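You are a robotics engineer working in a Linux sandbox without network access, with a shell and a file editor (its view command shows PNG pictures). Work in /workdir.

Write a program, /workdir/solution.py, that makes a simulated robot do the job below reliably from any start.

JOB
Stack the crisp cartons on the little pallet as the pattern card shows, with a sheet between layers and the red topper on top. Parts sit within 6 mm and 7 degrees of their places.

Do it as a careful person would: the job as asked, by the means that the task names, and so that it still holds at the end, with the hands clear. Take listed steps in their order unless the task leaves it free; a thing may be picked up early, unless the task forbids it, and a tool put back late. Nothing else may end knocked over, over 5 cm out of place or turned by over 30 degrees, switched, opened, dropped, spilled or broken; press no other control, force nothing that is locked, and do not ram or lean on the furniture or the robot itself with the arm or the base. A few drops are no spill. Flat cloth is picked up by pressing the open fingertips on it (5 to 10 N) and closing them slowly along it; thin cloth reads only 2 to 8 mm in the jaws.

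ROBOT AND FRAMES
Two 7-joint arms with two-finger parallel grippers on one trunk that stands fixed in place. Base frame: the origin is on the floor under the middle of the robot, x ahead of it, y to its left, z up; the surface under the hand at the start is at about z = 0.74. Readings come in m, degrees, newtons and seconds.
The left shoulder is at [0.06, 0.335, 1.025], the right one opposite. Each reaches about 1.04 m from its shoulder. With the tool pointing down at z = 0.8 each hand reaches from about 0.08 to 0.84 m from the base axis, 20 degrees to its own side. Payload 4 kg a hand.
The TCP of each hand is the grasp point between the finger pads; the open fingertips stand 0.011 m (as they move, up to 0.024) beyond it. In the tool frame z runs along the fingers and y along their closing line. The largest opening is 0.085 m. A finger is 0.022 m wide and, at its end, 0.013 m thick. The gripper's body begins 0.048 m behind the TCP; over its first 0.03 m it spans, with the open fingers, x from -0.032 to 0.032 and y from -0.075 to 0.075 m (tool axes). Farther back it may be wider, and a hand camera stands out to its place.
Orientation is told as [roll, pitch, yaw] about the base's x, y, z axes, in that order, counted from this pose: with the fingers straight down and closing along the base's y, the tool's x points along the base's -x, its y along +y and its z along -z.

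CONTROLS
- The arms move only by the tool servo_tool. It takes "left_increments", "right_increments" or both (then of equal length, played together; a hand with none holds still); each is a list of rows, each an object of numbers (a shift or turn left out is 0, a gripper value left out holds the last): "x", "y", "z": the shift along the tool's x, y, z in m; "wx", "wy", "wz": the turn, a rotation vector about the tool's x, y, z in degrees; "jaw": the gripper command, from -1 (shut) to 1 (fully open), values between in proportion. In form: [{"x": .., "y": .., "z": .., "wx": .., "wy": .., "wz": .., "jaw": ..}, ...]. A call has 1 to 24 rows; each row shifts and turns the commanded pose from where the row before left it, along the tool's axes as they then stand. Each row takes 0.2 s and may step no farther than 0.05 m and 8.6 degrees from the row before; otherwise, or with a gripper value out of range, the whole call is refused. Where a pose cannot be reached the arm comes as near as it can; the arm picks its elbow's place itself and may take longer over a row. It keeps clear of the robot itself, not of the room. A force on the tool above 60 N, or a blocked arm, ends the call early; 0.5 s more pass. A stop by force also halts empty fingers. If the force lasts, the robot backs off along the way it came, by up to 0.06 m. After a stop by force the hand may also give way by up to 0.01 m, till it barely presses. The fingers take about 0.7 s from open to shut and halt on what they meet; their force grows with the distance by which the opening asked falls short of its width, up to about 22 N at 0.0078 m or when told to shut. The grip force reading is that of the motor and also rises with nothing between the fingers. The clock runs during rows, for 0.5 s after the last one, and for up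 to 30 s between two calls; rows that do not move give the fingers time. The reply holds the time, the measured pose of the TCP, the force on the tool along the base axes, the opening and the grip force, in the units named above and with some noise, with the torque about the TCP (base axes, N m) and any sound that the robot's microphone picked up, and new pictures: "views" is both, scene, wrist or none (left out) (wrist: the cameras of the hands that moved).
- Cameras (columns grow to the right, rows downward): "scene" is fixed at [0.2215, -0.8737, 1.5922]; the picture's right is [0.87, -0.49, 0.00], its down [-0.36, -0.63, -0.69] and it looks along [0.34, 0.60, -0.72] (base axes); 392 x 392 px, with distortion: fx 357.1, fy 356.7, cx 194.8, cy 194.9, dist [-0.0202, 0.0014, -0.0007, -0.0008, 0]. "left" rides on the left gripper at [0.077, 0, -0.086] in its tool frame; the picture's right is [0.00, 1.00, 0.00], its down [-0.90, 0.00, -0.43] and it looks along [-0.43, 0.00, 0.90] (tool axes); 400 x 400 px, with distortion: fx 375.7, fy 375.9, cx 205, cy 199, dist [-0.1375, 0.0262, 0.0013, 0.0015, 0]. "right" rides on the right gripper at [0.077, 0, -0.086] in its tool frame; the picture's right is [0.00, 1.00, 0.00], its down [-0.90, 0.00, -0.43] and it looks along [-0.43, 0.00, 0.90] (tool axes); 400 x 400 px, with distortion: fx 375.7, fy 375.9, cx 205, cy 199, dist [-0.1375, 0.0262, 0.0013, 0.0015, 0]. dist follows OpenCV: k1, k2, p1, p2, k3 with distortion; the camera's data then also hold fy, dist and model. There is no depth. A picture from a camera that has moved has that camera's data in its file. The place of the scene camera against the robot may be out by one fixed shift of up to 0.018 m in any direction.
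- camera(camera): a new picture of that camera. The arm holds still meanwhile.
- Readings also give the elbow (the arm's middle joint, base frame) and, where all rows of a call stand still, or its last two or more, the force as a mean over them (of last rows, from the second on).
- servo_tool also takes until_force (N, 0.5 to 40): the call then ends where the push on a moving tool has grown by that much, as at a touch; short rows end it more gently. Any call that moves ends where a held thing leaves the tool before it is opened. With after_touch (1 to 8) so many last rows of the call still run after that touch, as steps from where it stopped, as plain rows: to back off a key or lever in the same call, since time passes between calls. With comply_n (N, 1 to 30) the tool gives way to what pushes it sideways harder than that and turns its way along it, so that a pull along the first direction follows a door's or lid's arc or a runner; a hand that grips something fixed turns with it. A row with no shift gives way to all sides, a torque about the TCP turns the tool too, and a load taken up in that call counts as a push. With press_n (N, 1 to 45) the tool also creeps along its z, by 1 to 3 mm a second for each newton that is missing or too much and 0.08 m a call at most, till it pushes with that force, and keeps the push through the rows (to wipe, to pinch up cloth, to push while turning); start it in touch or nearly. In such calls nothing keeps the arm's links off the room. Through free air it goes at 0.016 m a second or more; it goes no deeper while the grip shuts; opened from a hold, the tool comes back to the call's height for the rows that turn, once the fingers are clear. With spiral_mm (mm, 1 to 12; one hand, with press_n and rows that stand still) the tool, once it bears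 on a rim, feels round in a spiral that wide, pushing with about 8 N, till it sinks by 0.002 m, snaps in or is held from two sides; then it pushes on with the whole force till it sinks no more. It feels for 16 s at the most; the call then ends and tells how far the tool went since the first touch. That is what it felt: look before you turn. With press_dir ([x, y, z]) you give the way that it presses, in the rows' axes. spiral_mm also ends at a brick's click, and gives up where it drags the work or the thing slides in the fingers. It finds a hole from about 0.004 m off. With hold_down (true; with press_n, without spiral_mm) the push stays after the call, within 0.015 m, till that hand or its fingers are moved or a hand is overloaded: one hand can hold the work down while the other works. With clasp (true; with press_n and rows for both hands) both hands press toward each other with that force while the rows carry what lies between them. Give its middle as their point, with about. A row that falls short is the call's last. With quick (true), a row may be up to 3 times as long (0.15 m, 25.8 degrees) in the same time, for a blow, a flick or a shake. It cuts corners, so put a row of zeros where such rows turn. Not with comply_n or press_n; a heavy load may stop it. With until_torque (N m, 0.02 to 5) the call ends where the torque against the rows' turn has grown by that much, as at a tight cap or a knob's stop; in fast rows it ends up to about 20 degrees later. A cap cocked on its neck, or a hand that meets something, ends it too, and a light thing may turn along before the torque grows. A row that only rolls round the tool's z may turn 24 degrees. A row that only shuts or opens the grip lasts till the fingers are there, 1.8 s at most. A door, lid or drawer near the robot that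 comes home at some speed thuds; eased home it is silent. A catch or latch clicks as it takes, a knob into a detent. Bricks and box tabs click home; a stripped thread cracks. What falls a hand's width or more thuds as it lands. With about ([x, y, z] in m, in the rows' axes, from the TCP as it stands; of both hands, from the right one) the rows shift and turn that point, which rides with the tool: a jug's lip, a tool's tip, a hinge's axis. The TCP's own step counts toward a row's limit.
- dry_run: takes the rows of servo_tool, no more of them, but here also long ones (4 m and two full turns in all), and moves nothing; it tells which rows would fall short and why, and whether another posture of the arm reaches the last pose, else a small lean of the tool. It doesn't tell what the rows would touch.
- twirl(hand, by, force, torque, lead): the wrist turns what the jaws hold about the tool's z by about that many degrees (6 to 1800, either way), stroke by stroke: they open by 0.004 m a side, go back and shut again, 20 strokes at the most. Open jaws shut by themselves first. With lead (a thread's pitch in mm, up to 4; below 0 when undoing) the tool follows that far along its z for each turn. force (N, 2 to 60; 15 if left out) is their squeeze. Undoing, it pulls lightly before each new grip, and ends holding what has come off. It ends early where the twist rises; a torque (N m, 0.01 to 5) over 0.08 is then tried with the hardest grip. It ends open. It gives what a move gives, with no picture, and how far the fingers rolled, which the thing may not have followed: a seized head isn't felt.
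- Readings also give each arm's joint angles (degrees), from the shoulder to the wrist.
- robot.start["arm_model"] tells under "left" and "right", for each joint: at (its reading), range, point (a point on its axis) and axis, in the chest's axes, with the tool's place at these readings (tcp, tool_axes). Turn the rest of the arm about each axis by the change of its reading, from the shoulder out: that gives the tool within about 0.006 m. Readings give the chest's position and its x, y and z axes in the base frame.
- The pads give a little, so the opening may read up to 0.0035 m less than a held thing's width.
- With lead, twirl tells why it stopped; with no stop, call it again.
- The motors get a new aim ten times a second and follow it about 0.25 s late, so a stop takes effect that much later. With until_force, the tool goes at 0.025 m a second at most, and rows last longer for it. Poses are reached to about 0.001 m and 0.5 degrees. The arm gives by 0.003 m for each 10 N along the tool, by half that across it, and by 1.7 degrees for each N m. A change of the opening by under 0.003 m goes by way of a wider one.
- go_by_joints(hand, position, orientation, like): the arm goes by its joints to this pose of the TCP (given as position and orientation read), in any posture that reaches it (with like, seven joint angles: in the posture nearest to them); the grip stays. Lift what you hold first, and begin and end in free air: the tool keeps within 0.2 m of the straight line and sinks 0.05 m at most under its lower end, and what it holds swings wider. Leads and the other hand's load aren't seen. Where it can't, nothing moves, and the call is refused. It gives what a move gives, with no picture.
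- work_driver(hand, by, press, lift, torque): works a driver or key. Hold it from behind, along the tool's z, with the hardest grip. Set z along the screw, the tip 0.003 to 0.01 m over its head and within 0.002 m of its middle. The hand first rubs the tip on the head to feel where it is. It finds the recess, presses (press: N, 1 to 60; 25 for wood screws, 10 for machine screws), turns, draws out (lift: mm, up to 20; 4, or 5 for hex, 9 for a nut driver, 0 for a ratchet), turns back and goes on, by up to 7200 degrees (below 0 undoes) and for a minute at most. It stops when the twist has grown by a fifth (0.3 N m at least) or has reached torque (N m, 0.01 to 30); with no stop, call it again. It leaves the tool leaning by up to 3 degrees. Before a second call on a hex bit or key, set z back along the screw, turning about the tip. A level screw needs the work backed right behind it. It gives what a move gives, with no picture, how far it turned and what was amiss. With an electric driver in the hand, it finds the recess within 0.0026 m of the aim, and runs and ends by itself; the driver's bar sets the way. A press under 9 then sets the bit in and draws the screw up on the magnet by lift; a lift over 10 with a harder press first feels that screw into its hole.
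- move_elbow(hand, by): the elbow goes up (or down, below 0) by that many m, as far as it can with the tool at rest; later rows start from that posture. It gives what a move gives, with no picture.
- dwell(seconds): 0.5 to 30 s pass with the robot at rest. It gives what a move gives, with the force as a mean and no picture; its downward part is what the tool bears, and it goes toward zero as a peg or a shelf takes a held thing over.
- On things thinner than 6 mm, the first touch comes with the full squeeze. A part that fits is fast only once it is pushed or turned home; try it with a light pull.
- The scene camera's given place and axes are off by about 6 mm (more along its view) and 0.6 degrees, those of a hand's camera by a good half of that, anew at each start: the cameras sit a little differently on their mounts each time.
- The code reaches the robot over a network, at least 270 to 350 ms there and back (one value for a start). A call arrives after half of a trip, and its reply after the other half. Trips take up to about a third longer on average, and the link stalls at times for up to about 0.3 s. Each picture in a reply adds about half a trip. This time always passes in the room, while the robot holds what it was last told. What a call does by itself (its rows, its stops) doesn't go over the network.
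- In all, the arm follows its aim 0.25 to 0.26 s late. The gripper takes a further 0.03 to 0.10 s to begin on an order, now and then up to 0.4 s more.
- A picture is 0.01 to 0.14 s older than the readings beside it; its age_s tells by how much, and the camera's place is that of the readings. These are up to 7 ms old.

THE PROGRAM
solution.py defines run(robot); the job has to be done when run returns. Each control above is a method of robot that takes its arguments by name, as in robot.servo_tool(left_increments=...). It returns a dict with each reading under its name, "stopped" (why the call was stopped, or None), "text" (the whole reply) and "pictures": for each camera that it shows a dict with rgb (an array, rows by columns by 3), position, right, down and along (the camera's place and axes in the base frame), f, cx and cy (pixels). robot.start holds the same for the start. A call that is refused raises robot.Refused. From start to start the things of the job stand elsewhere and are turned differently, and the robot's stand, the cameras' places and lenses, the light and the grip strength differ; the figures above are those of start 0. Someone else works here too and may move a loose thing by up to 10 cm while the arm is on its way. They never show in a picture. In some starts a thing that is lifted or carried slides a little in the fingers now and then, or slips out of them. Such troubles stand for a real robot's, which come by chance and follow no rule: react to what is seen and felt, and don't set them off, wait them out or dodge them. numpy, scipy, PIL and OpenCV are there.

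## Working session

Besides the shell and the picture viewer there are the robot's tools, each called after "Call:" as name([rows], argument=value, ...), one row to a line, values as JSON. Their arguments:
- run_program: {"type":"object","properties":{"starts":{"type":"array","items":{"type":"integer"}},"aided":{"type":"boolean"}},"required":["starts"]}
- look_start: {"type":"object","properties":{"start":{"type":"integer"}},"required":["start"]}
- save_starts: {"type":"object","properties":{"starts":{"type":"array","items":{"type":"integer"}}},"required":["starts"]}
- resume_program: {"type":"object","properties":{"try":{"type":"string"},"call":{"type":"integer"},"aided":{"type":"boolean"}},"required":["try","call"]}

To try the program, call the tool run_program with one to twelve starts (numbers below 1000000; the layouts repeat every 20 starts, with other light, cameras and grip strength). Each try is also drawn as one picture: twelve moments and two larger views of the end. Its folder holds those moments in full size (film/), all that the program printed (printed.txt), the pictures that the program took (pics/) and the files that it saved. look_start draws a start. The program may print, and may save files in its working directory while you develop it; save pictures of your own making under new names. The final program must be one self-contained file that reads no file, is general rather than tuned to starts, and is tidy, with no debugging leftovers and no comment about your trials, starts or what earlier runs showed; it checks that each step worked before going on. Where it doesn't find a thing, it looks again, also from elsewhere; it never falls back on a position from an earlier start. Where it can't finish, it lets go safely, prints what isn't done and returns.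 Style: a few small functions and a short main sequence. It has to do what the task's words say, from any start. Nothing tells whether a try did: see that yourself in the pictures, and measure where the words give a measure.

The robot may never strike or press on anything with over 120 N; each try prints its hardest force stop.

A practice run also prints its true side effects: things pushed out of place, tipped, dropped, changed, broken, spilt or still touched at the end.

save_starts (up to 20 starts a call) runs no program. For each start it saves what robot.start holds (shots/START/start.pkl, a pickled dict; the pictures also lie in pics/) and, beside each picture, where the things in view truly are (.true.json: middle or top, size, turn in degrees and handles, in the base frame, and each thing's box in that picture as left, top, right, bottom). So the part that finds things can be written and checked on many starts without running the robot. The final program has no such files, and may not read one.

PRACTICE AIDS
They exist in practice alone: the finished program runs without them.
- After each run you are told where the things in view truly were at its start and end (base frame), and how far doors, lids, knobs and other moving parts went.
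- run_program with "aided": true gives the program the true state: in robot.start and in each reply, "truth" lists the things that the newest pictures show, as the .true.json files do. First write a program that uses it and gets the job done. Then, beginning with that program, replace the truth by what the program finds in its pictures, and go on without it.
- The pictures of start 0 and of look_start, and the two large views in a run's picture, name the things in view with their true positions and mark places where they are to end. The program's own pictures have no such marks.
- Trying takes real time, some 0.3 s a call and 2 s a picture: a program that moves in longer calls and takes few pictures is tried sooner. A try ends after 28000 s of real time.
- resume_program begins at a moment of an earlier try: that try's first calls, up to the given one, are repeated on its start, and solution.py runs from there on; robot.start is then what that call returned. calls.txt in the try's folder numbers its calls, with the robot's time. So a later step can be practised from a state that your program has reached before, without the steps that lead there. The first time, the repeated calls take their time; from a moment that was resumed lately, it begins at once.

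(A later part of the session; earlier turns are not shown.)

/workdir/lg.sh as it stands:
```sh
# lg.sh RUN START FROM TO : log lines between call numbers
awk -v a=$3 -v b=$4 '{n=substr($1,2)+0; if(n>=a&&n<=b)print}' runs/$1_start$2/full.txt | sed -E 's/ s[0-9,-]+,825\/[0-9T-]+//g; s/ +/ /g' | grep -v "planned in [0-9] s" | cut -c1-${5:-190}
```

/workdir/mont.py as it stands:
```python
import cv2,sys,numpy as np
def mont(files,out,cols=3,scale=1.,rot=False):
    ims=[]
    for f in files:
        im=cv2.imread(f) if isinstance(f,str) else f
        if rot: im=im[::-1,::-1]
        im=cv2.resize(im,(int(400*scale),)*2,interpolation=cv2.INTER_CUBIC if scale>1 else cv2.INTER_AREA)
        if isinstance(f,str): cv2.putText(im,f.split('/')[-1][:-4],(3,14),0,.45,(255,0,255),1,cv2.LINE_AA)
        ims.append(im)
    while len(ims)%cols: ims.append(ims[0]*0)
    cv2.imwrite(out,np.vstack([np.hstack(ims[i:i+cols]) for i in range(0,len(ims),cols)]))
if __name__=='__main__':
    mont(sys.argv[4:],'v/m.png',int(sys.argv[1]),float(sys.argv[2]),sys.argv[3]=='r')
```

Call:
run_program(starts=[800,808,815,818,801,802,803,804,805,806,807,809], aided=true)

```text
start 800: the program ran to its end; ended at 1177 s after 539 calls; force stops 0; side effects: none; picture: runs/020_start800/film.png
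truly, at the start (base frame, m): orange crisp carton middle [0.377, 0.033, 0.773], turned -95.0 degrees; orange crisp carton middle [0.486, -0.341, 0.773], turned -89.0 degrees; orange crisp carton middle [0.542, 0.16, 0.773], turned -88.0 degrees; orange crisp carton middle [0.683, 0.047, 0.773], turned -87.0 degrees; tier sheet middle [0.615, -0.18, 0.825], turned -90.0 degrees; green crisp carton middle [0.395, 0.206, 0.773], turned -101.0 degrees; green crisp carton middle [0.561, 0.021, 0.773], turned -85.0 degrees; green crisp carton middle [0.373, -0.51, 0.773], turned -92.0 degrees; green crisp carton middle [0.638, 0.196, 0.773], turned -89.0 degrees; tier sheet middle [0.675, -0.14, 0.825], turned -90.0 degrees; blue crisp carton middle [0.466, 0.03, 0.773], turned -110.0 degrees; blue crisp carton middle [0.391, -0.324, 0.773], turned 116.0 degrees; blue crisp carton middle [0.473, 0.17, 0.773], turned -90.0 degrees; blue crisp carton middle [0.474, -0.504, 0.773], turned -91.0 degrees; display topper middle [0.633, -0.383, 0.775], turned -15.0 degrees; display pallet middle [0.47, -0.16, 0.756], turned -90.0 degrees
truly, at the end (base frame, m): orange crisp carton middle [0.416, -0.186, 0.805], turned 90.0 degrees; orange crisp carton middle [0.499, -0.214, 0.805], turned -180.0 degrees; orange crisp carton middle [0.443, -0.105, 0.805], turned -180.0 degrees; tier sheet middle [0.469, -0.159, 0.839], turned -180.0 degrees; green crisp carton middle [0.498, -0.105, 0.874], turned 180.0 degrees; green crisp carton middle [0.443, -0.214, 0.874], turned -180.0 degrees; green crisp carton middle [0.525, -0.186, 0.874], turned 90.0 degrees; green crisp carton middle [0.416, -0.132, 0.874], turned -90.0 degrees; tier sheet middle [0.471, -0.159, 0.908], turned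 -180.0 degrees; blue crisp carton middle [0.525, -0.132, 0.943], turned -90.0 degrees; blue crisp carton middle [0.416, -0.187, 0.943], turned -90.0 degrees; blue crisp carton middle [0.499, -0.214, 0.943], turned -180.0 degrees; blue crisp carton middle [0.443, -0.105, 0.943], turned 0.0 degrees; display topper middle [0.47, -0.159, 0.993], turned 90.0 degrees; blue taster pack middle [0.47, 0.88, 0.756], turned 1.0 degrees
[263 595s]   !! left stopped in row 8 (left hand): the held thing left the tool; the commanded pose is now the measured one None [0.6152, 0.1266, 0.91
[263 595s] Looking again: the green part left the fingers
[538 1172s] The stack is complete.
[539 1177s] end, real 1611

start 808: the program ran to its end; ended at 1323 s after 591 calls; force stops 0; side effects: none; picture: runs/020_start808/film.png
truly, at the start (base frame, m): orange crisp carton middle [0.292, 0.025, 0.773], turned -86.0 degrees; orange crisp carton middle [0.367, -0.341, 0.773], turned -84.0 degrees; orange crisp carton middle [0.457, 0.167, 0.773], turned -98.0 degrees; orange crisp carton middle [0.543, 0.018, 0.773], turned -88.0 degrees; tier sheet middle [0.515, -0.18, 0.825], turned -90.0 degrees; green crisp carton middle [0.273, 0.211, 0.773], turned -98.0 degrees; green crisp carton middle [0.459, 0.033, 0.773], turned 98.0 degrees; green crisp carton middle [0.27, -0.472, 0.773], turned -87.0 degrees; green crisp carton middle [0.556, 0.19, 0.773], turned -107.0 degrees; tier sheet middle [0.575, -0.14, 0.825], turned -90.0 degrees; blue crisp carton middle [0.369, 0.044, 0.773], turned -95.0 degrees; blue crisp carton middle [0.27, -0.326, 0.773], turned -98.0 degrees; blue crisp carton middle [0.367, 0.197, 0.773], turned -74.0 degrees; blue crisp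 carton middle [0.361, -0.501, 0.773], turned -95.0 degrees; display topper middle [0.518, -0.429, 0.775], turned -88.0 degrees; display pallet middle [0.37, -0.16, 0.756], turned -90.0 degrees
truly, at the end (base frame, m): orange crisp carton middle [0.396, -0.215, 0.805], turned 0.0 degrees; orange crisp carton middle [0.342, -0.105, 0.805], turned 0.0 degrees; orange crisp carton middle [0.314, -0.187, 0.805], turned -90.0 degrees; tier sheet middle [0.371, -0.161, 0.839], turned 180.0 degrees; green crisp carton middle [0.315, -0.132, 0.874], turned -90.0 degrees; green crisp carton middle [0.424, -0.187, 0.874], turned 90.0 degrees; green crisp carton middle [0.343, -0.215, 0.874], turned 0.0 degrees; tier sheet middle [0.369, -0.161, 0.908], turned 180.0 degrees; blue crisp carton middle [0.397, -0.214, 0.943], turned -180.0 degrees; blue crisp carton middle [0.34, -0.105, 0.943], turned 0.0 degrees; blue crisp carton middle [0.424, -0.132, 0.943], turned -90.0 degrees; blue crisp carton middle [0.315, -0.188, 0.943], turned 90.0 degrees; display topper middle [0.37, -0.159, 0.993], turned 90.0 degrees
[274 617s] Looking again: the green part wasn't gripped as meant
[331 761s] Looking again: the green part isn't where it was
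[590 1318s] The stack is complete.
[591 1323s] end, real 1715

start 815: the program ran to its end; ended at 1422 s after 600 calls; force stops 0; side effects: none; picture: runs/020_start815/film.png
truly, at the start (base frame, m): orange crisp carton middle [0.286, 0.046, 0.773], turned -101.0 degrees; orange crisp carton middle [0.353, -0.338, 0.773], turned -91.0 degrees; orange crisp carton middle [0.454, 0.16, 0.773], turned -98.0 degrees; orange crisp carton middle [0.545, 0.027, 0.773], turned -116.0 degrees; tier sheet middle [0.515, -0.18, 0.825], turned -90.0 degrees; green crisp carton middle [0.271, 0.191, 0.773], turned -96.0 degrees; green crisp carton middle [0.454, 0.017, 0.773], turned -92.0 degrees; green crisp carton middle [0.272, -0.483, 0.773], turned -55.0 degrees; green crisp carton middle [0.562, 0.184, 0.773], turned -93.0 degrees; tier sheet middle [0.575, -0.14, 0.825], turned -90.0 degrees; blue crisp carton middle [0.38, 0.016, 0.773], turned -92.0 degrees; blue crisp carton middle [0.271, -0.334, 0.773], turned 83.0 degrees; blue crisp carton middle [0.373, 0.166, 0.773], turned -96.0 degrees; blue crisp carton middle [0.373, -0.47, 0.773], turned -97.0 degrees; display topper middle [0.52, -0.42, 0.775], turned -88.0 degrees; display pallet middle [0.37, -0.16, 0.756], turned -90.0 degrees
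truly, at the end (base frame, m): orange crisp carton middle [0.398, -0.213, 0.805], turned -180.0 degrees; orange crisp carton middle [0.317, -0.186, 0.805], turned -90.0 degrees; orange crisp carton middle [0.343, -0.104, 0.805], turned -180.0 degrees; tier sheet middle [0.372, -0.16, 0.839], turned -180.0 degrees; green crisp carton middle [0.344, -0.214, 0.874], turned -179.0 degrees; green crisp carton middle [0.426, -0.187, 0.874], turned 90.0 degrees; green crisp carton middle [0.316, -0.13, 0.874], turned -90.0 degrees; tier sheet middle [0.37, -0.161, 0.908], turned -180.0 degrees; blue crisp carton middle [0.426, -0.132, 0.943], turned -90.0 degrees; blue crisp carton middle [0.344, -0.103, 0.943], turned -180.0 degrees; blue crisp carton middle [0.316, -0.189, 0.943], turned -90.0 degrees; blue crisp carton middle [0.399, -0.214, 0.943], turned 0.0 degrees; display topper middle [0.369, -0.16, 0.993], turned 90.0 degrees; blue taster pack middle [0.37, 0.88, 0.756], turned 1.0 degrees; leaflet middle [0.752, -0.473, 0.873], turned -83.0 degrees
[175 520s] Looking again: a orange part wasn't found
[599 1418s] The stack is complete.
[600 1422s] end, real 1893

start 818: the program ran to its end; ended at 1088 s after 497 calls; force stops 0; side effects: none; picture: runs/020_start818/film.png
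truly, at the start (base frame, m): orange crisp carton middle [0.397, 0.039, 0.773], turned -92.0 degrees; orange crisp carton middle [0.485, -0.346, 0.773], turned -94.0 degrees; orange crisp carton middle [0.556, 0.196, 0.773], turned -93.0 degrees; orange crisp carton middle [0.667, 0.032, 0.773], turned -88.0 degrees; tier sheet middle [0.615, -0.18, 0.825], turned -90.0 degrees; green crisp carton middle [0.375, 0.213, 0.773], turned -96.0 degrees; green crisp carton middle [0.57, 0.017, 0.773], turned -109.0 degrees; green crisp carton middle [0.403, -0.539, 0.773], turned -95.0 degrees; green crisp carton middle [0.629, 0.155, 0.773], turned -94.0 degrees; tier sheet middle [0.675, -0.14, 0.825], turned -90.0 degrees; blue crisp carton middle [0.475, 0.018, 0.773], turned -96.0 degrees; blue crisp carton middle [0.396, -0.326, 0.773], turned -70.0 degrees; blue crisp carton middle [0.459, 0.196, 0.773], turned -102.0 degrees; blue crisp carton middle [0.486, -0.477, 0.773], turned -90.0 degrees; display topper middle [0.62, -0.407, 0.775], turned -87.0 degrees; display pallet middle [0.47, -0.16, 0.756], turned -90.0 degrees
truly, at the end (base frame, m): orange crisp carton middle [0.526, -0.132, 0.805], turned -90.0 degrees; orange crisp carton middle [0.417, -0.188, 0.805], turned -90.0 degrees; orange crisp carton middle [0.444, -0.105, 0.805], turned -179.0 degrees; tier sheet middle [0.469, -0.161, 0.839], turned -180.0 degrees; green crisp carton middle [0.498, -0.106, 0.874], turned -180.0 degrees; green crisp carton middle [0.442, -0.216, 0.874], turned -180.0 degrees; green crisp carton middle [0.525, -0.187, 0.874], turned 91.0 degrees; green crisp carton middle [0.416, -0.131, 0.874], turned -90.0 degrees; tier sheet middle [0.471, -0.162, 0.908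], turned 180.0 degrees; blue crisp carton middle [0.442, -0.106, 0.943], turned -180.0 degrees; blue crisp carton middle [0.526, -0.132, 0.943], turned 90.0 degrees; blue crisp carton middle [0.496, -0.214, 0.943], turned -179.0 degrees; display topper middle [0.471, -0.16, 0.993], turned 90.0 degrees
[496 1083s] The stack is complete.
[497 1088s] end, real 1486

start 801: the program ran to its end; ended at 1360 s after 572 calls; force stops 0; side effects: none; picture: runs/020_start801/film.png
truly, at the start (base frame, m): orange crisp carton middle [0.287, 0.019, 0.773], turned -98.0 degrees; orange crisp carton middle [0.362, -0.361, 0.773], turned -89.0 degrees; orange crisp carton middle [0.443, 0.213, 0.773], turned -86.0 degrees; orange crisp carton middle [0.534, 0.036, 0.773], turned -87.0 degrees; tier sheet middle [0.515, -0.18, 0.825], turned -90.0 degrees; green crisp carton middle [0.275, 0.214, 0.773], turned -103.0 degrees; green crisp carton middle [0.45, 0.085, 0.773], turned -88.0 degrees; green crisp carton middle [0.291, -0.533, 0.773], turned -77.0 degrees; green crisp carton middle [0.526, 0.203, 0.773], turned -99.0 degrees; tier sheet middle [0.575, -0.14, 0.825], turned -90.0 degrees; blue crisp carton middle [0.364, 0.045, 0.773], turned -89.0 degrees; blue crisp carton middle [0.284, -0.358, 0.773], turned -101.0 degrees; blue crisp carton middle [0.366, 0.182, 0.773], turned -84.0 degrees; blue crisp carton middle [0.384, -0.534, 0.773], turned -95.0 degrees; display topper middle [0.548, -0.433, 0.775], turned -98.0 degrees; display pallet middle [0.37, -0.16, 0.756], turned -90.0 degrees
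truly, at the end (base frame, m): orange crisp carton middle [0.398, -0.214, 0.805], turned 180.0 degrees; orange crisp carton middle [0.315, -0.188, 0.805], turned 89.0 degrees; orange crisp carton middle [0.341, -0.104, 0.805], turned 0.0 degrees; orange crisp carton middle [0.425, -0.132, 0.805], turned -90.0 degrees; tier sheet middle [0.369, -0.161, 0.839], turned 180.0 degrees; green crisp carton middle [0.398, -0.104, 0.874], turned 180.0 degrees; green crisp carton middle [0.343, -0.214, 0.874], turned 180.0 degrees; green crisp carton middle [0.425, -0.187, 0.874], turned 90.0 degrees; green crisp carton middle [0.315, -0.132, 0.874], turned -90.0 degrees; tier sheet middle [0.368, -0.16, 0.908], turned 180.0 degrees; blue crisp carton middle [0.425, -0.133, 0.943], turned -90.0 degrees; blue crisp carton middle [0.399, -0.214, 0.943], turned 180.0 degrees; blue crisp carton middle [0.314, -0.186, 0.943], turned 90.0 degrees; display topper middle [0.369, -0.159, 0.993], turned -90.0 degrees
[224 534s]   !! right stopped in row 11 (right hand): the held thing left the tool; the commanded pose is now the measured one thud [0.4276, -0.0602, 
[224 534s] Looking again: the green part left the fingers
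[487 1132s] Looking again: the topper part wasn't gripped as meant
[518 1224s] Looking again: the topper part isn't where it was
[571 1355s] The stack is complete.
[572 1360s] end, real 1782

start 802: the program ran to its end; ended at 1348 s after 594 calls; force stops 0; side effects: none; picture: runs/020_start802/film.png
truly, at the start (base frame, m): orange crisp carton middle [0.387, 0.147, 0.773], turned -86.0 degrees; orange crisp carton middle [0.464, -0.266, 0.773], turned -99.0 degrees; orange crisp carton middle [0.558, 0.263, 0.773], turned -91.0 degrees; orange crisp carton middle [0.688, 0.111, 0.773], turned -99.0 degrees; tier sheet middle [0.615, -0.08, 0.825], turned -90.0 degrees; green crisp carton middle [0.382, 0.296, 0.773], turned -96.0 degrees; green crisp carton middle [0.597, 0.115, 0.773], turned -109.0 degrees; green crisp carton middle [0.37, -0.414, 0.773], turned -89.0 degrees; green crisp carton middle [0.664, 0.269, 0.773], turned -63.0 degrees; tier sheet middle [0.675, -0.04, 0.825], turned -90.0 degrees; blue crisp carton middle [0.473, 0.124, 0.773], turned -81.0 degrees; blue crisp carton middle [0.371, -0.253, 0.773], turned -88.0 degrees; blue crisp carton middle [0.464, 0.335, 0.773], turned -103.0 degrees; blue crisp carton middle [0.475, -0.419, 0.773], turned -80.0 degrees; display topper middle [0.642, -0.31, 0.775], turned -62.0 degrees; display pallet middle [0.47, -0.06, 0.756], turned -90.0 degrees
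truly, at the end (base frame, m): orange crisp carton middle [0.441, -0.004, 0.805], turned -179.0 degrees; orange crisp carton middle [0.415, -0.086, 0.805], turned -90.0 degrees; orange crisp carton middle [0.5, -0.114, 0.805], turned 1.0 degrees; tier sheet middle [0.468, -0.06, 0.839], turned -179.0 degrees; green crisp carton middle [0.415, -0.034, 0.874], turned -90.0 degrees; green crisp carton middle [0.526, -0.087, 0.874], turned 90.0 degrees; green crisp carton middle [0.443, -0.114, 0.874], turned 0.0 degrees; tier sheet middle [0.469, -0.062, 0.908], turned 180.0 degrees; blue crisp carton middle [0.441, -0.004, 0.943], turned -180.0 degrees; blue crisp carton middle [0.416, -0.088, 0.943], turned -90.0 degrees; blue crisp carton middle [0.525, -0.032, 0.943], turned 90.0 degrees; display topper middle [0.471, -0.058, 0.993], turned 90.0 degrees
[316 724s] Looking again: the sheet part isn't where it was
[481 1094s] Looking again: the blue part has slid far in the fingers
[593 1342s] The stack is complete.
[594 1348s] end, real 1762

start 803: the program ran to its end; ended at 1474 s after 609 calls; force stops 0; side effects: none; picture: runs/020_start803/film.png
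truly, at the start (base frame, m): orange crisp carton middle [0.326, -0.032, 0.773], turned -56.0 degrees; orange crisp carton middle [0.416, -0.4, 0.773], turned -82.0 degrees; orange crisp carton middle [0.496, 0.183, 0.773], turned -92.0 degrees; orange crisp carton middle [0.62, -0.018, 0.773], turned -83.0 degrees; tier sheet middle [0.565, -0.23, 0.825], turned -90.0 degrees; green crisp carton middle [0.343, 0.103, 0.773], turned -104.0 degrees; green crisp carton middle [0.511, 0.024, 0.773], turned -77.0 degrees; green crisp carton middle [0.347, -0.543, 0.773], turned -95.0 degrees; green crisp carton middle [0.611, 0.161, 0.773], turned -110.0 degrees; tier sheet middle [0.625, -0.19, 0.825], turned -90.0 degrees; blue crisp carton middle [0.427, -0.013, 0.773], turned -83.0 degrees; blue crisp carton middle [0.325, -0.386, 0.773], turned -86.0 degrees; blue crisp carton middle [0.425, 0.124, 0.773], turned -93.0 degrees; blue crisp carton middle [0.426, -0.579, 0.773], turned -84.0 degrees; display topper middle [0.563, -0.489, 0.775], turned -91.0 degrees; display pallet middle [0.42, -0.21, 0.756], turned -90.0 degrees
truly, at the end (base frame, m): orange crisp carton middle [0.474, -0.182, 0.805], turned -90.0 degrees; orange crisp carton middle [0.447, -0.265, 0.805], turned 0.0 degrees; orange crisp carton middle [0.364, -0.237, 0.805], turned -90.0 degrees; orange crisp carton middle [0.392, -0.156, 0.805], turned -180.0 degrees; tier sheet middle [0.42, -0.211, 0.839], turned 180.0 degrees; green crisp carton middle [0.475, -0.237, 0.874], turned -90.0 degrees; green crisp carton middle [0.393, -0.264, 0.874], turned -180.0 degrees; green crisp carton middle [0.448, -0.156, 0.874], turned 179.0 degrees; green crisp carton middle [0.365, -0.184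, 0.874], turned 90.0 degrees; tier sheet middle [0.419, -0.21, 0.908], turned 179.0 degrees; blue crisp carton middle [0.393, -0.156, 0.943], turned 180.0 degrees; blue crisp carton middle [0.474, -0.182, 0.943], turned -90.0 degrees; display topper middle [0.42, -0.21, 0.993], turned 90.0 degrees
[314 719s]   !! right stopped in row 7 (right hand): the held thing left the tool; the commanded pose is now the measured one None [0.5748, -0.2316, 1
[314 719s] Looking again: the sheet part left the fingers
[394 988s] Looking again: a sheet part wasn't found
[608 1468s] The stack is complete.
[609 1474s] end, real 1956

start 804: the program ran to its end; ended at 1259 s after 578 calls; force stops 0; side effects: none; picture: runs/020_start804/film.png
truly, at the start (base frame, m): orange crisp carton middle [0.299, 0.028, 0.773], turned -89.0 degrees; orange crisp carton middle [0.378, -0.357, 0.773], turned -78.0 degrees; orange crisp carton middle [0.454, 0.161, 0.773], turned -73.0 degrees; orange crisp carton middle [0.564, 0.025, 0.773], turned -82.0 degrees; tier sheet middle [0.515, -0.18, 0.825], turned -90.0 degrees; green crisp carton middle [0.279, 0.202, 0.773], turned -88.0 degrees; green crisp carton middle [0.48, 0.017, 0.773], turned -92.0 degrees; green crisp carton middle [0.286, -0.504, 0.773], turned -102.0 degrees; green crisp carton middle [0.567, 0.205, 0.773], turned -73.0 degrees; tier sheet middle [0.575, -0.14, 0.825], turned -90.0 degrees; blue crisp carton middle [0.385, 0.014, 0.773], turned -85.0 degrees; blue crisp carton middle [0.282, -0.352, 0.773], turned -72.0 degrees; blue crisp carton middle [0.366, 0.206, 0.773], turned -81.0 degrees; blue crisp carton middle [0.378, -0.485, 0.773], turned -88.0 degrees; display topper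 middle [0.529, -0.465, 0.775], turned -95.0 degrees; display pallet middle [0.37, -0.16, 0.756], turned -90.0 degrees
truly, at the end (base frame, m): orange crisp carton middle [0.343, -0.105, 0.805], turned 180.0 degrees; orange crisp carton middle [0.314, -0.188, 0.805], turned 90.0 degrees; orange crisp carton middle [0.424, -0.132, 0.805], turned -90.0 degrees; orange crisp carton middle [0.397, -0.215, 0.805], turned -180.0 degrees; tier sheet middle [0.368, -0.161, 0.839], turned 180.0 degrees; green crisp carton middle [0.398, -0.105, 0.874], turned 180.0 degrees; green crisp carton middle [0.423, -0.187, 0.874], turned -90.0 degrees; green crisp carton middle [0.344, -0.214, 0.874], turned 0.0 degrees; green crisp carton middle [0.314, -0.13, 0.874], turned -90.0 degrees; tier sheet middle [0.368, -0.159, 0.908], turned -180.0 degrees; blue crisp carton middle [0.425, -0.132, 0.943], turned 90.0 degrees; blue crisp carton middle [0.398, -0.215, 0.943], turned -180.0 degrees; blue crisp carton middle [0.342, -0.105, 0.943], turned 0.0 degrees; display topper middle [0.37, -0.16, 0.993], turned 90.0 degrees; blue taster pack middle [0.37, 0.88, 0.756], turned 1.0 degrees
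[455 986s]   !! right stopped in row 16 (right hand): the held thing left the tool; the commanded pose is now the measured one thud [0.4241, -0.0413, 
[455 986s] Looking again: the blue part left the fingers
[577 1254s] The stack is complete.
[578 1259s] end, real 1741

start 805: the program ran to its end; ended at 1267 s after 538 calls; force stops 0; side effects: none; picture: runs/020_start805/film.png
truly, at the start (base frame, m): orange crisp carton middle [0.286, 0.044, 0.773], turned -90.0 degrees; orange crisp carton middle [0.376, -0.365, 0.773], turned -99.0 degrees; orange crisp carton middle [0.458, 0.167, 0.773], turned -89.0 degrees; orange crisp carton middle [0.548, 0.021, 0.773], turned -74.0 degrees; tier sheet middle [0.515, -0.18, 0.825], turned -90.0 degrees; green crisp carton middle [0.266, 0.167, 0.773], turned -92.0 degrees; green crisp carton middle [0.455, 0.036, 0.773], turned -92.0 degrees; green crisp carton middle [0.298, -0.51, 0.773], turned -84.0 degrees; green crisp carton middle [0.576, 0.158, 0.773], turned -122.0 degrees; tier sheet middle [0.575, -0.14, 0.825], turned -90.0 degrees; blue crisp carton middle [0.365, 0.034, 0.773], turned -87.0 degrees; blue crisp carton middle [0.285, -0.379, 0.773], turned -77.0 degrees; blue crisp carton middle [0.365, 0.184, 0.773], turned -83.0 degrees; blue crisp carton middle [0.386, -0.489, 0.773], turned -94.0 degrees; display topper middle [0.57, -0.395, 0.775], turned -82.0 degrees; pattern card middle [0.754, 0.188, 0.873], turned -84.0 degrees
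truly, at the end (base frame, m): orange crisp carton middle [0.398, -0.215, 0.805], turned -180.0 degrees; orange crisp carton middle [0.342, -0.105, 0.805], turned -180.0 degrees; orange crisp carton middle [0.425, -0.134, 0.805], turned -90.0 degrees; orange crisp carton middle [0.315, -0.187, 0.805], turned -90.0 degrees; tier sheet middle [0.371, -0.161, 0.839], turned -180.0 degrees; green crisp carton middle [0.342, -0.215, 0.874], turned -180.0 degrees; green crisp carton middle [0.316, -0.131, 0.874], turned -90.0 degrees; green crisp carton middle [0.425, -0.187, 0.874], turned 90.0 degrees; green crisp carton middle [0.397, -0.106, 0.874], turned 180.0 degrees; tier sheet middle [0.369, -0.161, 0.908], turned -180.0 degrees; blue crisp carton middle [0.315, -0.187, 0.943], turned -90.0 degrees; blue crisp carton middle [0.343, -0.105, 0.943], turned 0.0 degrees; display topper middle [0.37, -0.16, 0.993], turned 90.0 degrees; blue taster pack middle [0.37, 0.88, 0.756], turned 1.0 degrees
[69 221s] Looking again: the orange part isn't where it was
[285 706s] Looking again: the green part has slid far in the fingers
[537 1262s] The stack is complete.
[538 1267s] end, real 1674

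start 806: the program ran to its end; ended at 1076 s after 482 calls; force stops 0; side effects: none; picture: runs/020_start806/film.png
truly, at the start (base frame, m): orange crisp carton middle [0.321, -0.008, 0.773], turned -87.0 degrees; orange crisp carton middle [0.436, -0.401, 0.773], turned -92.0 degrees; orange crisp carton middle [0.517, 0.167, 0.773], turned -89.0 degrees; orange crisp carton middle [0.618, -0.002, 0.773], turned -91.0 degrees; tier sheet middle [0.565, -0.23, 0.825], turned -90.0 degrees; green crisp carton middle [0.356, 0.138, 0.773], turned -91.0 degrees; green crisp carton middle [0.54, -0.022, 0.773], turned -78.0 degrees; green crisp carton middle [0.33, -0.53, 0.773], turned -77.0 degrees; green crisp carton middle [0.632, 0.145, 0.773], turned -75.0 degrees; tier sheet middle [0.625, -0.19, 0.825], turned -90.0 degrees; blue crisp carton middle [0.448, -0.032, 0.773], turned -97.0 degrees; blue crisp carton middle [0.325, -0.386, 0.773], turned -51.0 degrees; blue crisp carton middle [0.448, 0.137, 0.773], turned -89.0 degrees; blue crisp carton middle [0.422, -0.55, 0.773], turned -82.0 degrees; display topper middle [0.579, -0.516, 0.775], turned -89.0 degrees; display pallet middle [0.42, -0.21, 0.756], turned -90.0 degrees
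truly, at the end (base frame, m): orange crisp carton middle [0.393, -0.156, 0.805], turned -179.0 degrees; orange crisp carton middle [0.447, -0.265, 0.805], turned -179.0 degrees; orange crisp carton middle [0.367, -0.238, 0.805], turned -90.0 degrees; tier sheet middle [0.421, -0.212, 0.839], turned -180.0 degrees; green crisp carton middle [0.447, -0.155, 0.874], turned -180.0 degrees; green crisp carton middle [0.393, -0.265, 0.874], turned -180.0 degrees; green crisp carton middle [0.475, -0.238, 0.874], turned 90.0 degrees; green crisp carton middle [0.365, -0.183, 0.874], turned -90.0 degrees; tier sheet middle [0.423, -0.211, 0.908], turned -180.0 degrees; blue crisp carton middle [0.475, -0.182, 0.943], turned -89.0 degrees; blue crisp carton middle [0.366, -0.237, 0.943], turned -89.0 degrees; blue crisp carton middle [0.447, -0.265, 0.943], turned 0.0 degrees; display topper middle [0.42, -0.209, 0.993], turned 90.0 degrees; blue taster pack middle [0.42, 0.83, 0.756], turned 1.0 degrees
[481 1071s] The stack is complete.
[482 1076s] end, real 1468

start 807: the program ran to its end; ended at 1054 s after 482 calls; force stops 0; side effects: none; picture: runs/020_start807/film.png
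truly, at the start (base frame, m): orange crisp carton middle [0.327, -0.024, 0.773], turned -95.0 degrees; orange crisp carton middle [0.416, -0.395, 0.773], turned -96.0 degrees; orange crisp carton middle [0.513, 0.126, 0.773], turned -79.0 degrees; orange crisp carton middle [0.622, -0.008, 0.773], turned -85.0 degrees; tier sheet middle [0.565, -0.23, 0.825], turned -90.0 degrees; green crisp carton middle [0.327, 0.106, 0.773], turned -137.0 degrees; green crisp carton middle [0.523, -0.011, 0.773], turned 112.0 degrees; green crisp carton middle [0.349, -0.551, 0.773], turned -95.0 degrees; green crisp carton middle [0.622, 0.158, 0.773], turned -67.0 degrees; tier sheet middle [0.625, -0.19, 0.825], turned -90.0 degrees; blue crisp carton middle [0.424, -0.023, 0.773], turned -96.0 degrees; blue crisp carton middle [0.33, -0.4, 0.773], turned -80.0 degrees; blue crisp carton middle [0.427, 0.136, 0.773], turned -93.0 degrees; blue crisp carton middle [0.432, -0.522, 0.773], turned -84.0 degrees; display topper middle [0.578, -0.489, 0.775], turned -82.0 degrees; display pallet middle [0.42, -0.21, 0.756], turned -90.0 degrees
truly, at the end (base frame, m): orange crisp carton middle [0.365, -0.237, 0.805], turned 90.0 degrees; orange crisp carton middle [0.394, -0.156, 0.805], turned 0.0 degrees; tier sheet middle [0.422, -0.21, 0.839], turned 180.0 degrees; green crisp carton middle [0.448, -0.155, 0.874], turned 180.0 degrees; green crisp carton middle [0.393, -0.265, 0.874], turned 0.0 degrees; green crisp carton middle [0.475, -0.237, 0.874], turned 91.0 degrees; green crisp carton middle [0.365, -0.184, 0.874], turned -90.0 degrees; blue crisp carton middle [0.475, -0.182, 0.943], turned -90.0 degrees; blue crisp carton middle [0.392, -0.155, 0.943], turned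 0.0 degrees; blue crisp carton middle [0.367, -0.237, 0.943], turned -90.0 degrees; display topper middle [0.42, -0.212, 0.993], turned 90.0 degrees
[481 1049s] The stack is complete.
[482 1054s] end, real 1462

start 809: the program ran to its end; ended at 1145 s after 498 calls; force stops 0; side effects: none; picture: runs/020_start809/film.png
truly, at the start (base frame, m): orange crisp carton middle [0.342, 0.074, 0.773], turned -97.0 degrees; orange crisp carton middle [0.415, -0.287, 0.773], turned -90.0 degrees; orange crisp carton middle [0.494, 0.258, 0.773], turned -94.0 degrees; orange crisp carton middle [0.631, 0.091, 0.773], turned -79.0 degrees; tier sheet middle [0.565, -0.13, 0.825], turned -90.0 degrees; green crisp carton middle [0.348, 0.256, 0.773], turned -87.0 degrees; green crisp carton middle [0.5, 0.099, 0.773], turned -93.0 degrees; green crisp carton middle [0.323, -0.487, 0.773], turned -102.0 degrees; green crisp carton middle [0.604, 0.266, 0.773], turned -14.0 degrees; tier sheet middle [0.625, -0.09, 0.825], turned -90.0 degrees; blue crisp carton middle [0.423, 0.08, 0.773], turned -89.0 degrees; blue crisp carton middle [0.318, -0.289, 0.773], turned -96.0 degrees; blue crisp carton middle [0.423, 0.22, 0.773], turned -90.0 degrees; display topper middle [0.583, -0.371, 0.775], turned 19.0 degrees; display pallet middle [0.42, -0.11, 0.756], turned -90.0 degrees; pattern card middle [0.789, 0.172, 0.873], turned -92.0 degrees
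truly, at the end (base frame, m): orange crisp carton middle [0.392, -0.054, 0.805], turned -180.0 degrees; orange crisp carton middle [0.365, -0.138, 0.805], turned 90.0 degrees; green crisp carton middle [0.364, -0.082, 0.874], turned -90.0 degrees; green crisp carton middle [0.39, -0.164, 0.874], turned 0.0 degrees; tier sheet middle [0.421, -0.11, 0.908], turned 180.0 degrees; blue crisp carton middle [0.363, -0.135, 0.943], turned -90.0 degrees; blue crisp carton middle [0.449, -0.165, 0.943], turned 0.0 degrees; blue crisp carton middle [0.391, -0.054, 0.943], turned 0.0 degrees; blue crisp carton middle [0.475, -0.081, 0.943], turned 90.0 degrees; display topper middle [0.42, -0.11, 0.993], turned 90.0 degrees
[497 1140s] The stack is complete.
[498 1145s] end, real 1508
```

```bash
cd /workdir; ./lg.sh 020 815 0 215 300 | grep -v "gripped\|held\|sits\|follow"; echo; ./lg.sh 020 808 262 345 300 | grep -v "held\|follow"
```

```text
[2 6s] by joints right [-37.9, 19.0, -1.2, 69.8, 0.3, 91.5, 66.9]
[4 13s] by joints left [-37.6, 18.6, -0.8, 70.4, 0.1, 90.8, 67.0]
[30 80s] update: missing {'pallet': 1, 'orange': 1} o454,159,772/81 o286,44,773/79 o545,26,773/64 g561,183,773/86 g454,16,773/88 g273,-482,772/125 g271,189,772/83 b373,165,772/83 b374,-468,772/83 b380,15,773/88 b272,-333,772/83 t521,-418,740/92 [(array([ 0.2, 0.1, -0.7]), array([ 0.3, -0. , -0.1])),
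[56 181s] update: missing {'orange': 1} o454,159,772/81 o287,44,773/79 o545,26,773/64 g561,183,773/86 g454,16,773/88 g273,-482,772/125 g271,189,772/83 b373,165,772/83 b374,-468,772/83 b380,15,773/88 b272,-333,772/83 t521,-418,740/92 p370,-159,772/90 [(array([ 0.2, 0.1, -0.7]), array([ 0.3, -0. , -0.
[82 271s] update: missing {'orange': 1} o454,159,772/81 o287,44,773/79 o545,26,773/64 g562,183,773/86 g454,16,773/88 g273,-482,772/125 g271,189,772/83 b373,165,772/83 b374,-468,772/83 b380,15,773/88 b272,-333,772/83 t520,-418,740/92 p370,-159,772/90 [(array([ 0.2, 0.1, -0.7]), array([ 0.3, -0. , -0.
[94 335s] update: missing {'orange': 1} o454,159,772/81 o287,44,773/79 o545,26,773/64 g562,183,773/86 g454,16,773/88 g273,-482,772/125 g271,189,772/83 b373,165,772/83 b374,-468,772/83 b380,15,773/88 b272,-332,772/83 t521,-418,740/92 p370,-158,772/90 [(array([ 1.3, -0.7, -1.1]), array([ 0.1, -0.2, -0
[94 335s] LEVEL done pallet [array([0.9, 1. , 0. , 0.2, 0. ])] real 578
[94 335s] pick orange left cost 0.0 [287. 44.8 773. ] -> [ 425.6 -131.3 805. ] stack grip 0.0 0 [ 0. 0. 79.5] [ 0. 0. 90.2] 0.0744
[98 378s] locate orange resting 1.00 moved [-0.4 0.3 0. ] [ 0. 0. -0.] err [ 0.6 -1.5 0. 0.5 0. ]
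[118 413s] locate orange resting 0.96 moved [0.6 0. 0. ] [0. 0. 0.6] err [ 0.6 -0.7 0. 0.7 0. ]
[118 413s] pick orange right cost 0.2 [545.6 26.5 773. ] -> [ 343.2 -104.2 805. ] stack grip 0.0 0 [ 0. 0. -115.6] [ 0. 0. -179.8] 0.0744
[123 432s] locate orange resting 1.00 moved [0.9 0.4 0. ] [ 0. 0. -0.1] err [0.6 0.5 0. 0.2 0. ]
[148 473s] locate orange resting 0.91 moved [-0.3 1. 0. ] [0. 0. 0.5] err [-0.1 0.8 0. 0.6 0. ]
[148 473s] pick orange right cost 0.0 [454.3 159.1 773. ] -> [ 316.1 -186.6 805. ] stack grip 0.0 0 [ 0. 0. -98.1] [ 0. 0. -89.8] 0.0664
[150 478s] locate orange resting 1.00 moved [ 1.3 -0.2 0. ] [ 0. 0. -0.1] err [ 0.7 0.3 -0. -0.2 0. ]
[175 520s] locate orange resting 1.00 moved [ 0.9 -1.3 0. ] [ 0. 0. -0.1] err [0.4 0.3 0. 0.1 0. ]
[175 520s] Looking again: a orange part wasn't found
[202 594s] update: missing {} o317,-184,805/90 o425,-129,805/90 o344,-105,805/1 g561,183,773/86 g454,16,773/88 g273,-482,772/125 g271,189,772/83 b373,165,772/83 b374,-468,772/83 b380,15,773/88 b272,-332,772/83 t520,-418,740/92 o354,-336,772/-91 
[202 594s] pick orange right cost 1.4 [ 354.4 -336.3 772.8] -> [ 398.5 -213.7 805. ] stack grip 0.7 0 [ 0. 0.1 -91.2] [ 0. 0. -179.8] 0.0664
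[205 634s] locate orange resting 1.00 moved [ 0.9 -0.3 0. ] [ 0. -0. -0.] err [ 1. 0.9 -0.2 -0.3 0. ]

[263 593s] locate green resting 1.00 moved [-0.6 0.5 0. ] [0. 0. 0.2] err [-0.8 -0.2 0. 0.1 0. ]
[263 593s] pick green left cost 0.0 [556.1 191. 773. ] -> [ 314.4 -132.3 874. ] stack grip 0.0 0 [ 0. 0. -106.6] [ 0. 0. 89.9] 0.0744
[266 605s] locate green resting 1.00 moved [ 0.3 -0.3 0. ] [ 0. 0. -0.1] err [0.5 1.1 0. 0.3 0. ]
[274 617s] Looking again: the green part wasn't gripped as meant
[302 690s] update: missing {} g554,248,773/72 g423,-186,874/89 g342,-214,874/-179 g272,212,772/81 b367,198,773/105 b359,-501,772/84 b369,44,772/84 b269,-325,772/81 t516,-429,740/92 
[302 690s] pick green right cost 0.0 [272.7 212.9 773. ] -> [ 314.4 -132.3 874. ] stack grip 0.0 0 [ 0. 0. -98.3] [ 0. 0. -90.1] 0.0744
[306 710s] locate green resting 1.00 moved [-1.8 0.4 0. ] [0. 0. 0.] err [-0.9 0.1 -0. -0.3 0. ]
[311 718s] locate green gripped 1.00 moved [-0.6 0.6 -1.8] [ 0. -0.3 -0. ] err [-0.8 -0.6 -1.8 -0.3 0. ]
[311 718s] sits green True err [-0.2 -0.1 0. -0.3 0. ]
[328 749s] locate green resting 1.00 moved [0.1 1.1 0. ] [0. 0. 0.3] err [-0.7 -0.2 0. 0.2 0. ]
[328 749s] pick green left cost 1.5 [554.4 248.4 773. ] -> [ 396.8 -105.1 874. ] stack grip 0.7 0 [ 0. 0. -108.] [ 0. 0. 179.9] 0.0744
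[331 761s] locate green resting 1.00 moved [17.8 -0.2 0. ] [ 0. 0. -0.3] err [ 1.1 1.3 0. -0.3 0. ]
[331 761s] Looking again: the green part isn't where it was
```

```bash
cd /workdir && ./lg.sh 020 803 305 450 300 | grep -v "gripped\|held\|sits\|follow"; echo; ./lg.sh 020 801 478 560 300 | grep -v "held\|follow"; echo;  ./lg.sh 020 802 310 350 300; ./lg.sh 020 802 465 520 300; echo; ./lg.sh 020 805 265 325 300
```

```text
[306 706s] locate sheet resting 0.87 moved [-0.6 -0. -0.1] [0. 0.1 0. ] err [-0.8 -0.3 0. -0.1 90. ]
[314 719s] Looking again: the sheet part left the fingers
[342 797s] update: missing {'sheet': 1} b424,124,773/87 b424,-578,773/96 b426,-11,773/96 b323,-386,773/93 t561,-489,740/89 
[368 892s] update: missing {'sheet': 1} b424,124,773/87 b424,-578,773/96 b426,-11,773/96 b323,-386,773/94 t561,-489,740/89 
[394 988s] update: missing {'sheet': 1} b424,124,773/87 b425,-578,773/96 b426,-11,773/96 b323,-386,773/94 t561,-489,740/89 
[394 988s] Looking again: a sheet part wasn't found
[421 1083s] update: missing {} b424,124,773/87 b424,-579,773/96 b426,-11,773/96 b323,-386,773/93 t561,-490,740/89 
[421 1083s] pick sheet right cost 7.4 [ 624.4 -193.3 825. ] -> [ 419.1 -224.6 947.9] lay_sheet grip 0.0 0 [ 0. 0. -90.3] [-65. 0. 180.] 0.028
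[424 1100s] locate sheet resting 1.00 moved [ 0.2 -0. -0.1] [0. 0.1 0. ] err [-0.7 -0.1 0. -0.2 90. ]
[446 1146s] locate sheet resting 1.00 moved [1. 1. 0.] [ 0. 0. -1.2] err [-0.9 -1. 0.5 -0.3 0. ]

[478 1119s] locate topper resting 0.99 moved [ 0.3 -0. 0. ] [ 0. 0. -0.2] err [-0.3 0.7 0.5 -0.7 0. ]
[485 1129s] locate topper gripped 0.00 moved [0. 0. 0.] [0. 0. 0.] err [ -5.2 -77.4 -0.5 -4.4 0. ]
[485 1129s] sits topper False err [ -5.2 -77.4 -0.5 -4.4 0. ]
[487 1132s] Looking again: the topper part wasn't gripped as meant
[515 1209s] update: missing {} t551,-372,739/86 
[515 1209s] pick topper right cost 0.0 [ 551.4 -373. 740. ] -> [ 369.7 -159.2 957.5] stack grip 0.0 0 [ 0. 0. -93.6] [ 0. 0. -90.1] 0.039
[518 1224s] locate topper resting 1.00 moved [17.8 -0.4 0. ] [ 0. 0. -0.2] err [-0.1 -0.2 0.5 0.2 0. ]
[518 1224s] Looking again: the topper part isn't where it was
[545 1298s] update: missing {} t552,-354,739/86 
[545 1298s] pick topper right cost 0.7 [ 552.6 -354.7 740. ] -> [ 369.7 -159.2 957.5] stack grip 0.7 0 [ 0. 0. -93.7] [ 0. 0. -90.1] 0.039
[548 1311s] locate topper resting 0.99 moved [-0.5 -0.1 0. ] [ 0. 0. -0.1] err [-0.3 -0.2 0.5 0.2 0. ]
[553 1320s] locate topper gripped 0.93 moved [ 0.3 0.3 -0.5] [ 0. -0.5 -0. ] err [-0.2 -0.3 -1.1 0.3 0. ]
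[553 1320s] sits topper True err [ 0.1 -0.4 -0.6 0.3 0. ]
[555 1326s] locate topper gripped 0.93 moved [ 0.3 0.3 -0.5] [ 0. -0.5 -0. ] err [ 184.8 -196.3 -290.1 -3.7 0. ]
[555 1326s] locate topper gripped 0.97 moved [-0. 0. 0.9] [-0. 0.2 -0. ] err [-0.6 0.1 0.7 -0.3 0. ]
[560 1334s] locate topper gripped 0.93 moved [ 0.3 0.3 -0.5] [ 0. -0.5 -0. ] err [ 184.8 -196.3 -248.1 -3.7 1. ]
[560 1334s] locate topper gripped 1.00 moved [-0.1 0. 0.3] [-0. -0.3 -0. ] err [ 0. -0.1 1. 0.2 1. ]

[314 719s] locate green resting 0.99 moved [-0.1 -1.3 0. ] [ 0. 0. -0.1] err [ 0.5 0.3 0. -0.4 0. ]
[314 719s] locate green resting 0.99 moved [-1.5 0.2 0. ] [ 0. 0. -0.3] err [ 0.7 -0.1 0. -0.1 0. ]
[314 719s] locate green resting 0.92 moved [-1.6 0.3 0. ] [0. 0. 0.1] err [0.2 0.5 0. 0.5 0. ]
[314 719s] locate green resting 0.98 moved [-0.9 -0.3 0. ] [0. 0. 0.1] err [-0. 0.7 0. 0.2 0. ]
[314 719s] LEVEL done green [array([ 0.5, 0.3, 0. , -0.4, 0. ]), array([ 0.7, -0.1, 0. , -0.1, 0. ]), array([0.2, 0.5, 0. , 0.5, 0. ]), array([-0. , 0.7, 0. , 0.2, 0. ])] real 1047
[314 719s] pick sheet right cost 9.6 [674.3 -39.3 825. ] -> [470. -74.2 947.9] lay_sheet grip 0.0 0 [ -0. -25. 90.6] [ -67.1 -10.3 -156.8] 0.028
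[316 724s] locate sheet resting 0.90 moved [-16.4 -0. 1.2] [ 0. -0.3 -0. ] err [ 0.7 -15.7 0. 0.3 90. ]
[316 724s] locate sheet resting 0.90 moved [-0. 0. 0.] [ 0. -0. -0.] err [ 0.7 -15.7 0. 0.3 90. ]
[316 724s] Looking again: the sheet part isn't where it was
[344 804s] update: missing {} b471,124,773/99 b462,334,773/77 b475,-418,773/99 b371,-253,773/91 t642,-309,740/118 
[344 804s] pick sheet right cost 9.7 [674.2 -39.4 825. ] -> [470. -74.2 947.9] lay_sheet grip 0.0 0 [ 0. 25. -89.4] [-67.1 10.3 157.4] 0.028
[348 820s] locate sheet resting 1.00 moved [-1.6 0. 1.3] [ 0. -0.5 -0. ] err [ 0.6 -1. 0. 0.1 90. ]
[467 1067s] follow blue 0.31 moved [ 7.2 -2. -2.4] [ 0. -28.7 -0. ] err [-2.2 -6.4 -2.8 0.2 0. ]
[481 1094s] locate blue resting 1.00 moved [-0.4 1.3 0. ] [0. 0. 0.7] err [-1.6 0.7 0. 0.1 0. ]
[481 1094s] Looking again: the blue part has slid far in the fingers
[508 1167s] update: missing {} b440,-4,943/0 b461,334,773/78 b524,-31,943/-89 b371,-253,773/91 t642,-309,740/118 
[508 1167s] pick blue left cost 0.1 [461.2 334.8 773. ] -> [415.2 -87.4 943. ] stack grip 0.0 0 [ 0. 0. 78.1] [ 0. 0. 90.3] 0.0744
[511 1179s] locate blue resting 1.00 moved [ 0.2 -1.2 0. ] [0. 0. 0.] err [-0.6 0.7 0. 0.1 0. ]
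[519 1190s] locate blue gripped 1.00 moved [-0. 0.3 -1.7] [ 0. -0.1 -0. ] err [-0.1 0.6 -1.6 0.2 0. ]
[519 1190s] sits blue True err [0.3 0.5 0.1 0.2 0. ]
[519 1190s] held 0.0487 10.9

[271 674s] locate green gripped 1.00 moved [-0.5 0.4 -1.4] [ 0. -0.1 -0. ] err [-0.2 0.8 -1.4 -0.2 0. ]
[271 674s] sits green True err [ 0.4 1. 0. -0.2 0. ]
[271 674s] held 0.0492 7.6
[273 682s] follow green 0.31 moved [10.4 -1.4 -3.1] [ 0. -45. -0.] err [ -1.2 -10.8 -2.7 0.3 0. ]
[285 706s] locate green resting 0.98 moved [-0.4 0.6 0. ] [ 0. 0. -0.1] err [-0.2 0.6 0. -0.3 0. ]
[285 706s] Looking again: the green part has slid far in the fingers
[312 780s] update: missing {} g454,36,773/88 g574,158,773/57 g424,-187,874/-90 g341,-216,874/0 b385,-490,772/86 b365,185,773/97 b364,34,773/92 b284,-380,773/102 t570,-396,740/97 
[312 780s] pick green right cost 0.0 [454.3 36.9 773. ] -> [ 314.9 -133. 874. ] stack grip 0.0 0 [ 0. 0. -91.9] [ 0. 0. -90.] 0.0744
[316 799s] locate green resting 1.00 moved [-1.7 -0.1 0. ] [0. 0. 0.1] err [-0.7 -0.7 0. 0.2 0. ]
[323 809s] locate green gripped 0.96 moved [-0.2 0. -0.8] [ 0. -0.2 0. ] err [-0. -1. -0.8 -0.6 0. ]
[323 809s] sits green True err [ 0. -0.8 0. -0.6 0. ]
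[323 809s] held 0.0491 7.3
[325 814s] follow green 0.99 moved [-0.2 0.1 -0. ] [ 0. -0. -0.] err [-0.3 -1.1 0.3 -0. 0. ]
```

```bash
cd /workdir && cat dev.py | head -80; cat t29.py | head -40; ls runs/020_start815/pics | head -20
```

```text
import pickle,glob,time,sys
for f in sorted(glob.glob('/workdir/src/[abcd]_*.py')): exec(open(f).read())
from mont import mont
def mkview(r,h,cams):
    return View(r['pictures'][h],cams[h],frame(*r[h+'_position'],*r[h+'_orientation'])@FINGERS_DOWN,r[h+'_grip_width'])
def load(d):
    L=pickle.load(open(d+'/log.pkl','rb')); cams={'left':Camera(),'right':Camera()}
    V=[mkview(r,h,cams) for t,h,r in L[1:] if r['pictures']]
    T=[]
    for t,h,r in L:
        for x in r.get('truth',[]):
            if not any(o['name']==x['name'] and np.linalg.norm(np.subtract(o['centre'],x['centre']))<.01 for o in T): T.append(x)
    return V,cams,T
def kindof(t):
    w=t['name'].split()
    return w[0] if w[-1]=='carton' else w[-1]
def err(th,T):
    c=[t for t in T if kindof(t)==th.kind]
    t=min(c,key=lambda t:np.linalg.norm(th.place[:2]-t['centre'][:2]))
    yaw=np.degrees(np.arctan2(th.pose[1,0],th.pose[0,0]))
    return np.r_[(th.place[:2]-t['centre'][:2])*1e3,(yaw-t['yaw']+90)%180-90]
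def draw(v,things,scale=2):
    im=cv2.resize(v.lens['rgb'][...,::-1],None,fx=scale,fy=scale,interpolation=cv2.INTER_CUBIC)
    for th in things:
        m,s=visible_edges(th,v,boxes_of(things,but=th))
        if not len(m): continue
        n,o=edge_offsets(v,m,s,2.5)
        for a,b,oo in zip(v.project(m-.25*s),v.project(m+.25*s),o):
            cv2.line(im,*[tuple(np.int32(((q+.5)*scale-.5)*16)) for q in (a,b)],(0,255,0) if abs(oo)<1.3 else (255,0,255),1,cv2.LINE_AA,4)
    return im
def locs(d,free=None,kind=None):
    L=pickle.load(open(d+'/log.pkl','rb')); P=[]; out=[]
    for n,name,k,r in L:
        if r and r.get('pictures'): P.append((n,r))
        if name=='locate' and free in (None,k['free']) and kind in (None,k['kind']):
            V=[]
            for m,r in P[-k['n']:]:
                h=list(r['pictures'])[0]; c=Camera(); c.mount=k['mount']; c.greys=[k['grey']]*8
                V.append(mkview(r,h,{h:c})); V[-1].reply=r; V[-1].side=h
            out.append((n,k,V))
    return out
def follows(d):
    L=pickle.load(open(d+'/log.pkl','rb')); out=[]; then=None; prev=None
    for n,name,k,r in L:
        if r and r.get('pictures'):
            h=list(r['pictures'])[0]; w=r[h+'_grip_width']
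            if w<.052 and (prev is None or prev>.052): then=r
            prev=w; now=r
        if name=='follow':
            c=Camera(); c.mount=k['mount']; c.greys=[k['grey']]*8
            V=[mkview(x,h,{h:c}) for x in (then,now)]; V[0].reply=then; V[1].reply=now
            out.append((n,k,*V))
    return out
def calls(d,a,b):
    for n,name,k,r in pickle.load(open(d+'/log.pkl','rb')):
        if r and a<=n<=b:
            h='left' if 'left_increments' in k else 'right'
            print(n,h[0],len(k.get(h+'_increments',[])),{x:y for x,y in k.items() if 'incr' not in x},r[h+'_position'],r[h+'_orientation'],r[h+'_grip_width'],r[h+'_gripper_force'],r[h+'_force'],(r['stopped'] or '')[:60],r.get('heard',''))
class Replay:
    """Bench whose looks come from a log."""
    def __init__(s,d):
        s.L=[r for n,name,k,r in pickle.load(open(d+'/log.pkl','rb')) if r and r.get('pictures')]
        s.start=s.L[0]; s.i=0; s.T=[]
        for r in s.L[:16]:
            for x in r.get('truth',[]):
                if not any(o['name']==x['name'] and np.linalg.norm(np.subtract(o['centre'],x['centre']))<.01 for o in s.T): s.T.append(x)
        s.bench=b=Bench(s); s.V=[]
        def look_from(arm,*a):
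            r=s.L[s.i]; s.i+=1; assert arm.side in r['pictures'],'no such picture'
            s.V.append(mkview(r,arm.side,{arm.side:arm.camera})); s.V[-1].reply=r; return s.V[-1]
        b.look_from=look_from
        for a in b.arms: a.set_fingers=lambda o:None
from t3 import *
FP=pickle.load(open('fallen.pkl','rb'))
def play(b,kind,label):
    t0=time.time(); out=[]
    P=[l for l in pattern(frame(*b.built[0].place)) if l[0]==kind]
    if kind=='sheet': P=P[1:] if any(t.kind=='green' and t.place[2]>.85 for t in b.loose) else P[:1]
    _,places,top=P[0]
    seated=seated_at(b,kind,places); empty=[p for p in places if all(misfit(t,p)>=SEATED for t in seated)]
    c=[t for t in b.of(kind) if t not in seated and not(kind=='sheet' and abs(t.place[2]-.839)<.002 and t.pose[2,2]>.99)]
    for _ in range(5):
        c.sort(key=lambda t:np.linalg.norm(t.place-empty[0][:3,3]))
        p=next_move(b,c,empty)
        if not p: out.append('NONE'); break
        T=grip_tool(p.thing,p.grip)
        out.append(show(p)+' c%.1f sl%d op%.3f room%.3f %s>%s@%s'%(p.grip.cost,p.grip.slant,p.opening,hand_room(T,p.opening,b.things),angles(T@FINGERS_DOWN).round(),angles(p.place@p.grip.pose@FINGERS_DOWN).round(),p.place[:3,3]))
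        p.thing.pose=p.place
        if p.act in (stack,lay_sheet): break
    print(label,kind,'%.0fs'%(time.time()-t0),*['\n     '+o for o in out],flush=True)
def bench():
    r=R(); r.start=start(0); return Bench(r)
if __name__=='__main__':
  for d,(best,others) in FP.items():
    if '617' in d or (sys.argv[1:] and d[-3:] not in sys.argv[1:]): continue
    b=bench(); T=[Thing(*o) for o in others]; f=Thing(best[1],best[2])
    if f.kind=='sheet' and f.pose[2,2]<0 or '611' in d: f.pose=f.pose@frame(roll=180)
    b.built=[t for t in T if t.kind=='pallet'][:1]+[t for t in T if t.kind=='rack']; b.loose=[t for t in T if t.kind not in('pallet','rack')]+[f]
    play(b,f.kind,d[-3:])
  b=bench(); b.built=[Thing('pallet',frame(.42,-.11,.772))]
  P=list(pattern(frame(.42,-.11,.772)))
  b.built+=[Thing('orange',p) for p in P[0][1]]+[Thing('sheet',P[1][1][0])]
  last=min(P[2][1],key=lambda p:np.linalg.norm(p[:2,3]-(.447,-.055)))
  for g in (frame(.358,-.458,.773,yaw=-77),frame(.368,-.473,.773,yaw=-85),frame(.36,-.473,.7647,roll=90,yaw=-85),frame(.3,-.473,.773,roll=180,yaw=-85)):
    b.loose=[Thing('green',p) for p in P[2][1] if p is not last]
    b.loose+=[Thing('green',g),Thing('sheet',frame(.625,-.09,.825,roll=90,yaw=90)),Thing('topper',frame(.583,-.371,.74,yaw=19))]
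    b.loose+=[Thing('blue',frame(x,y,.773,yaw=a)) for x,y,a in((.423,.08,-89),(.318,-.29,-96),(.423,.22,-90),(.425,-.473,-85))]
    play(b,'green','1189')
000_left.json
000_left.png
000_right.json
000_right.png
000_scene.json
000_scene.png
008_right.json
008_right.png
011_right.json
011_right.png
014_right.json
014_right.png
017_right.json
017_right.png
020_right.json
020_right.png
022_right.json
022_right.png
028_left.json
028_left.png
```

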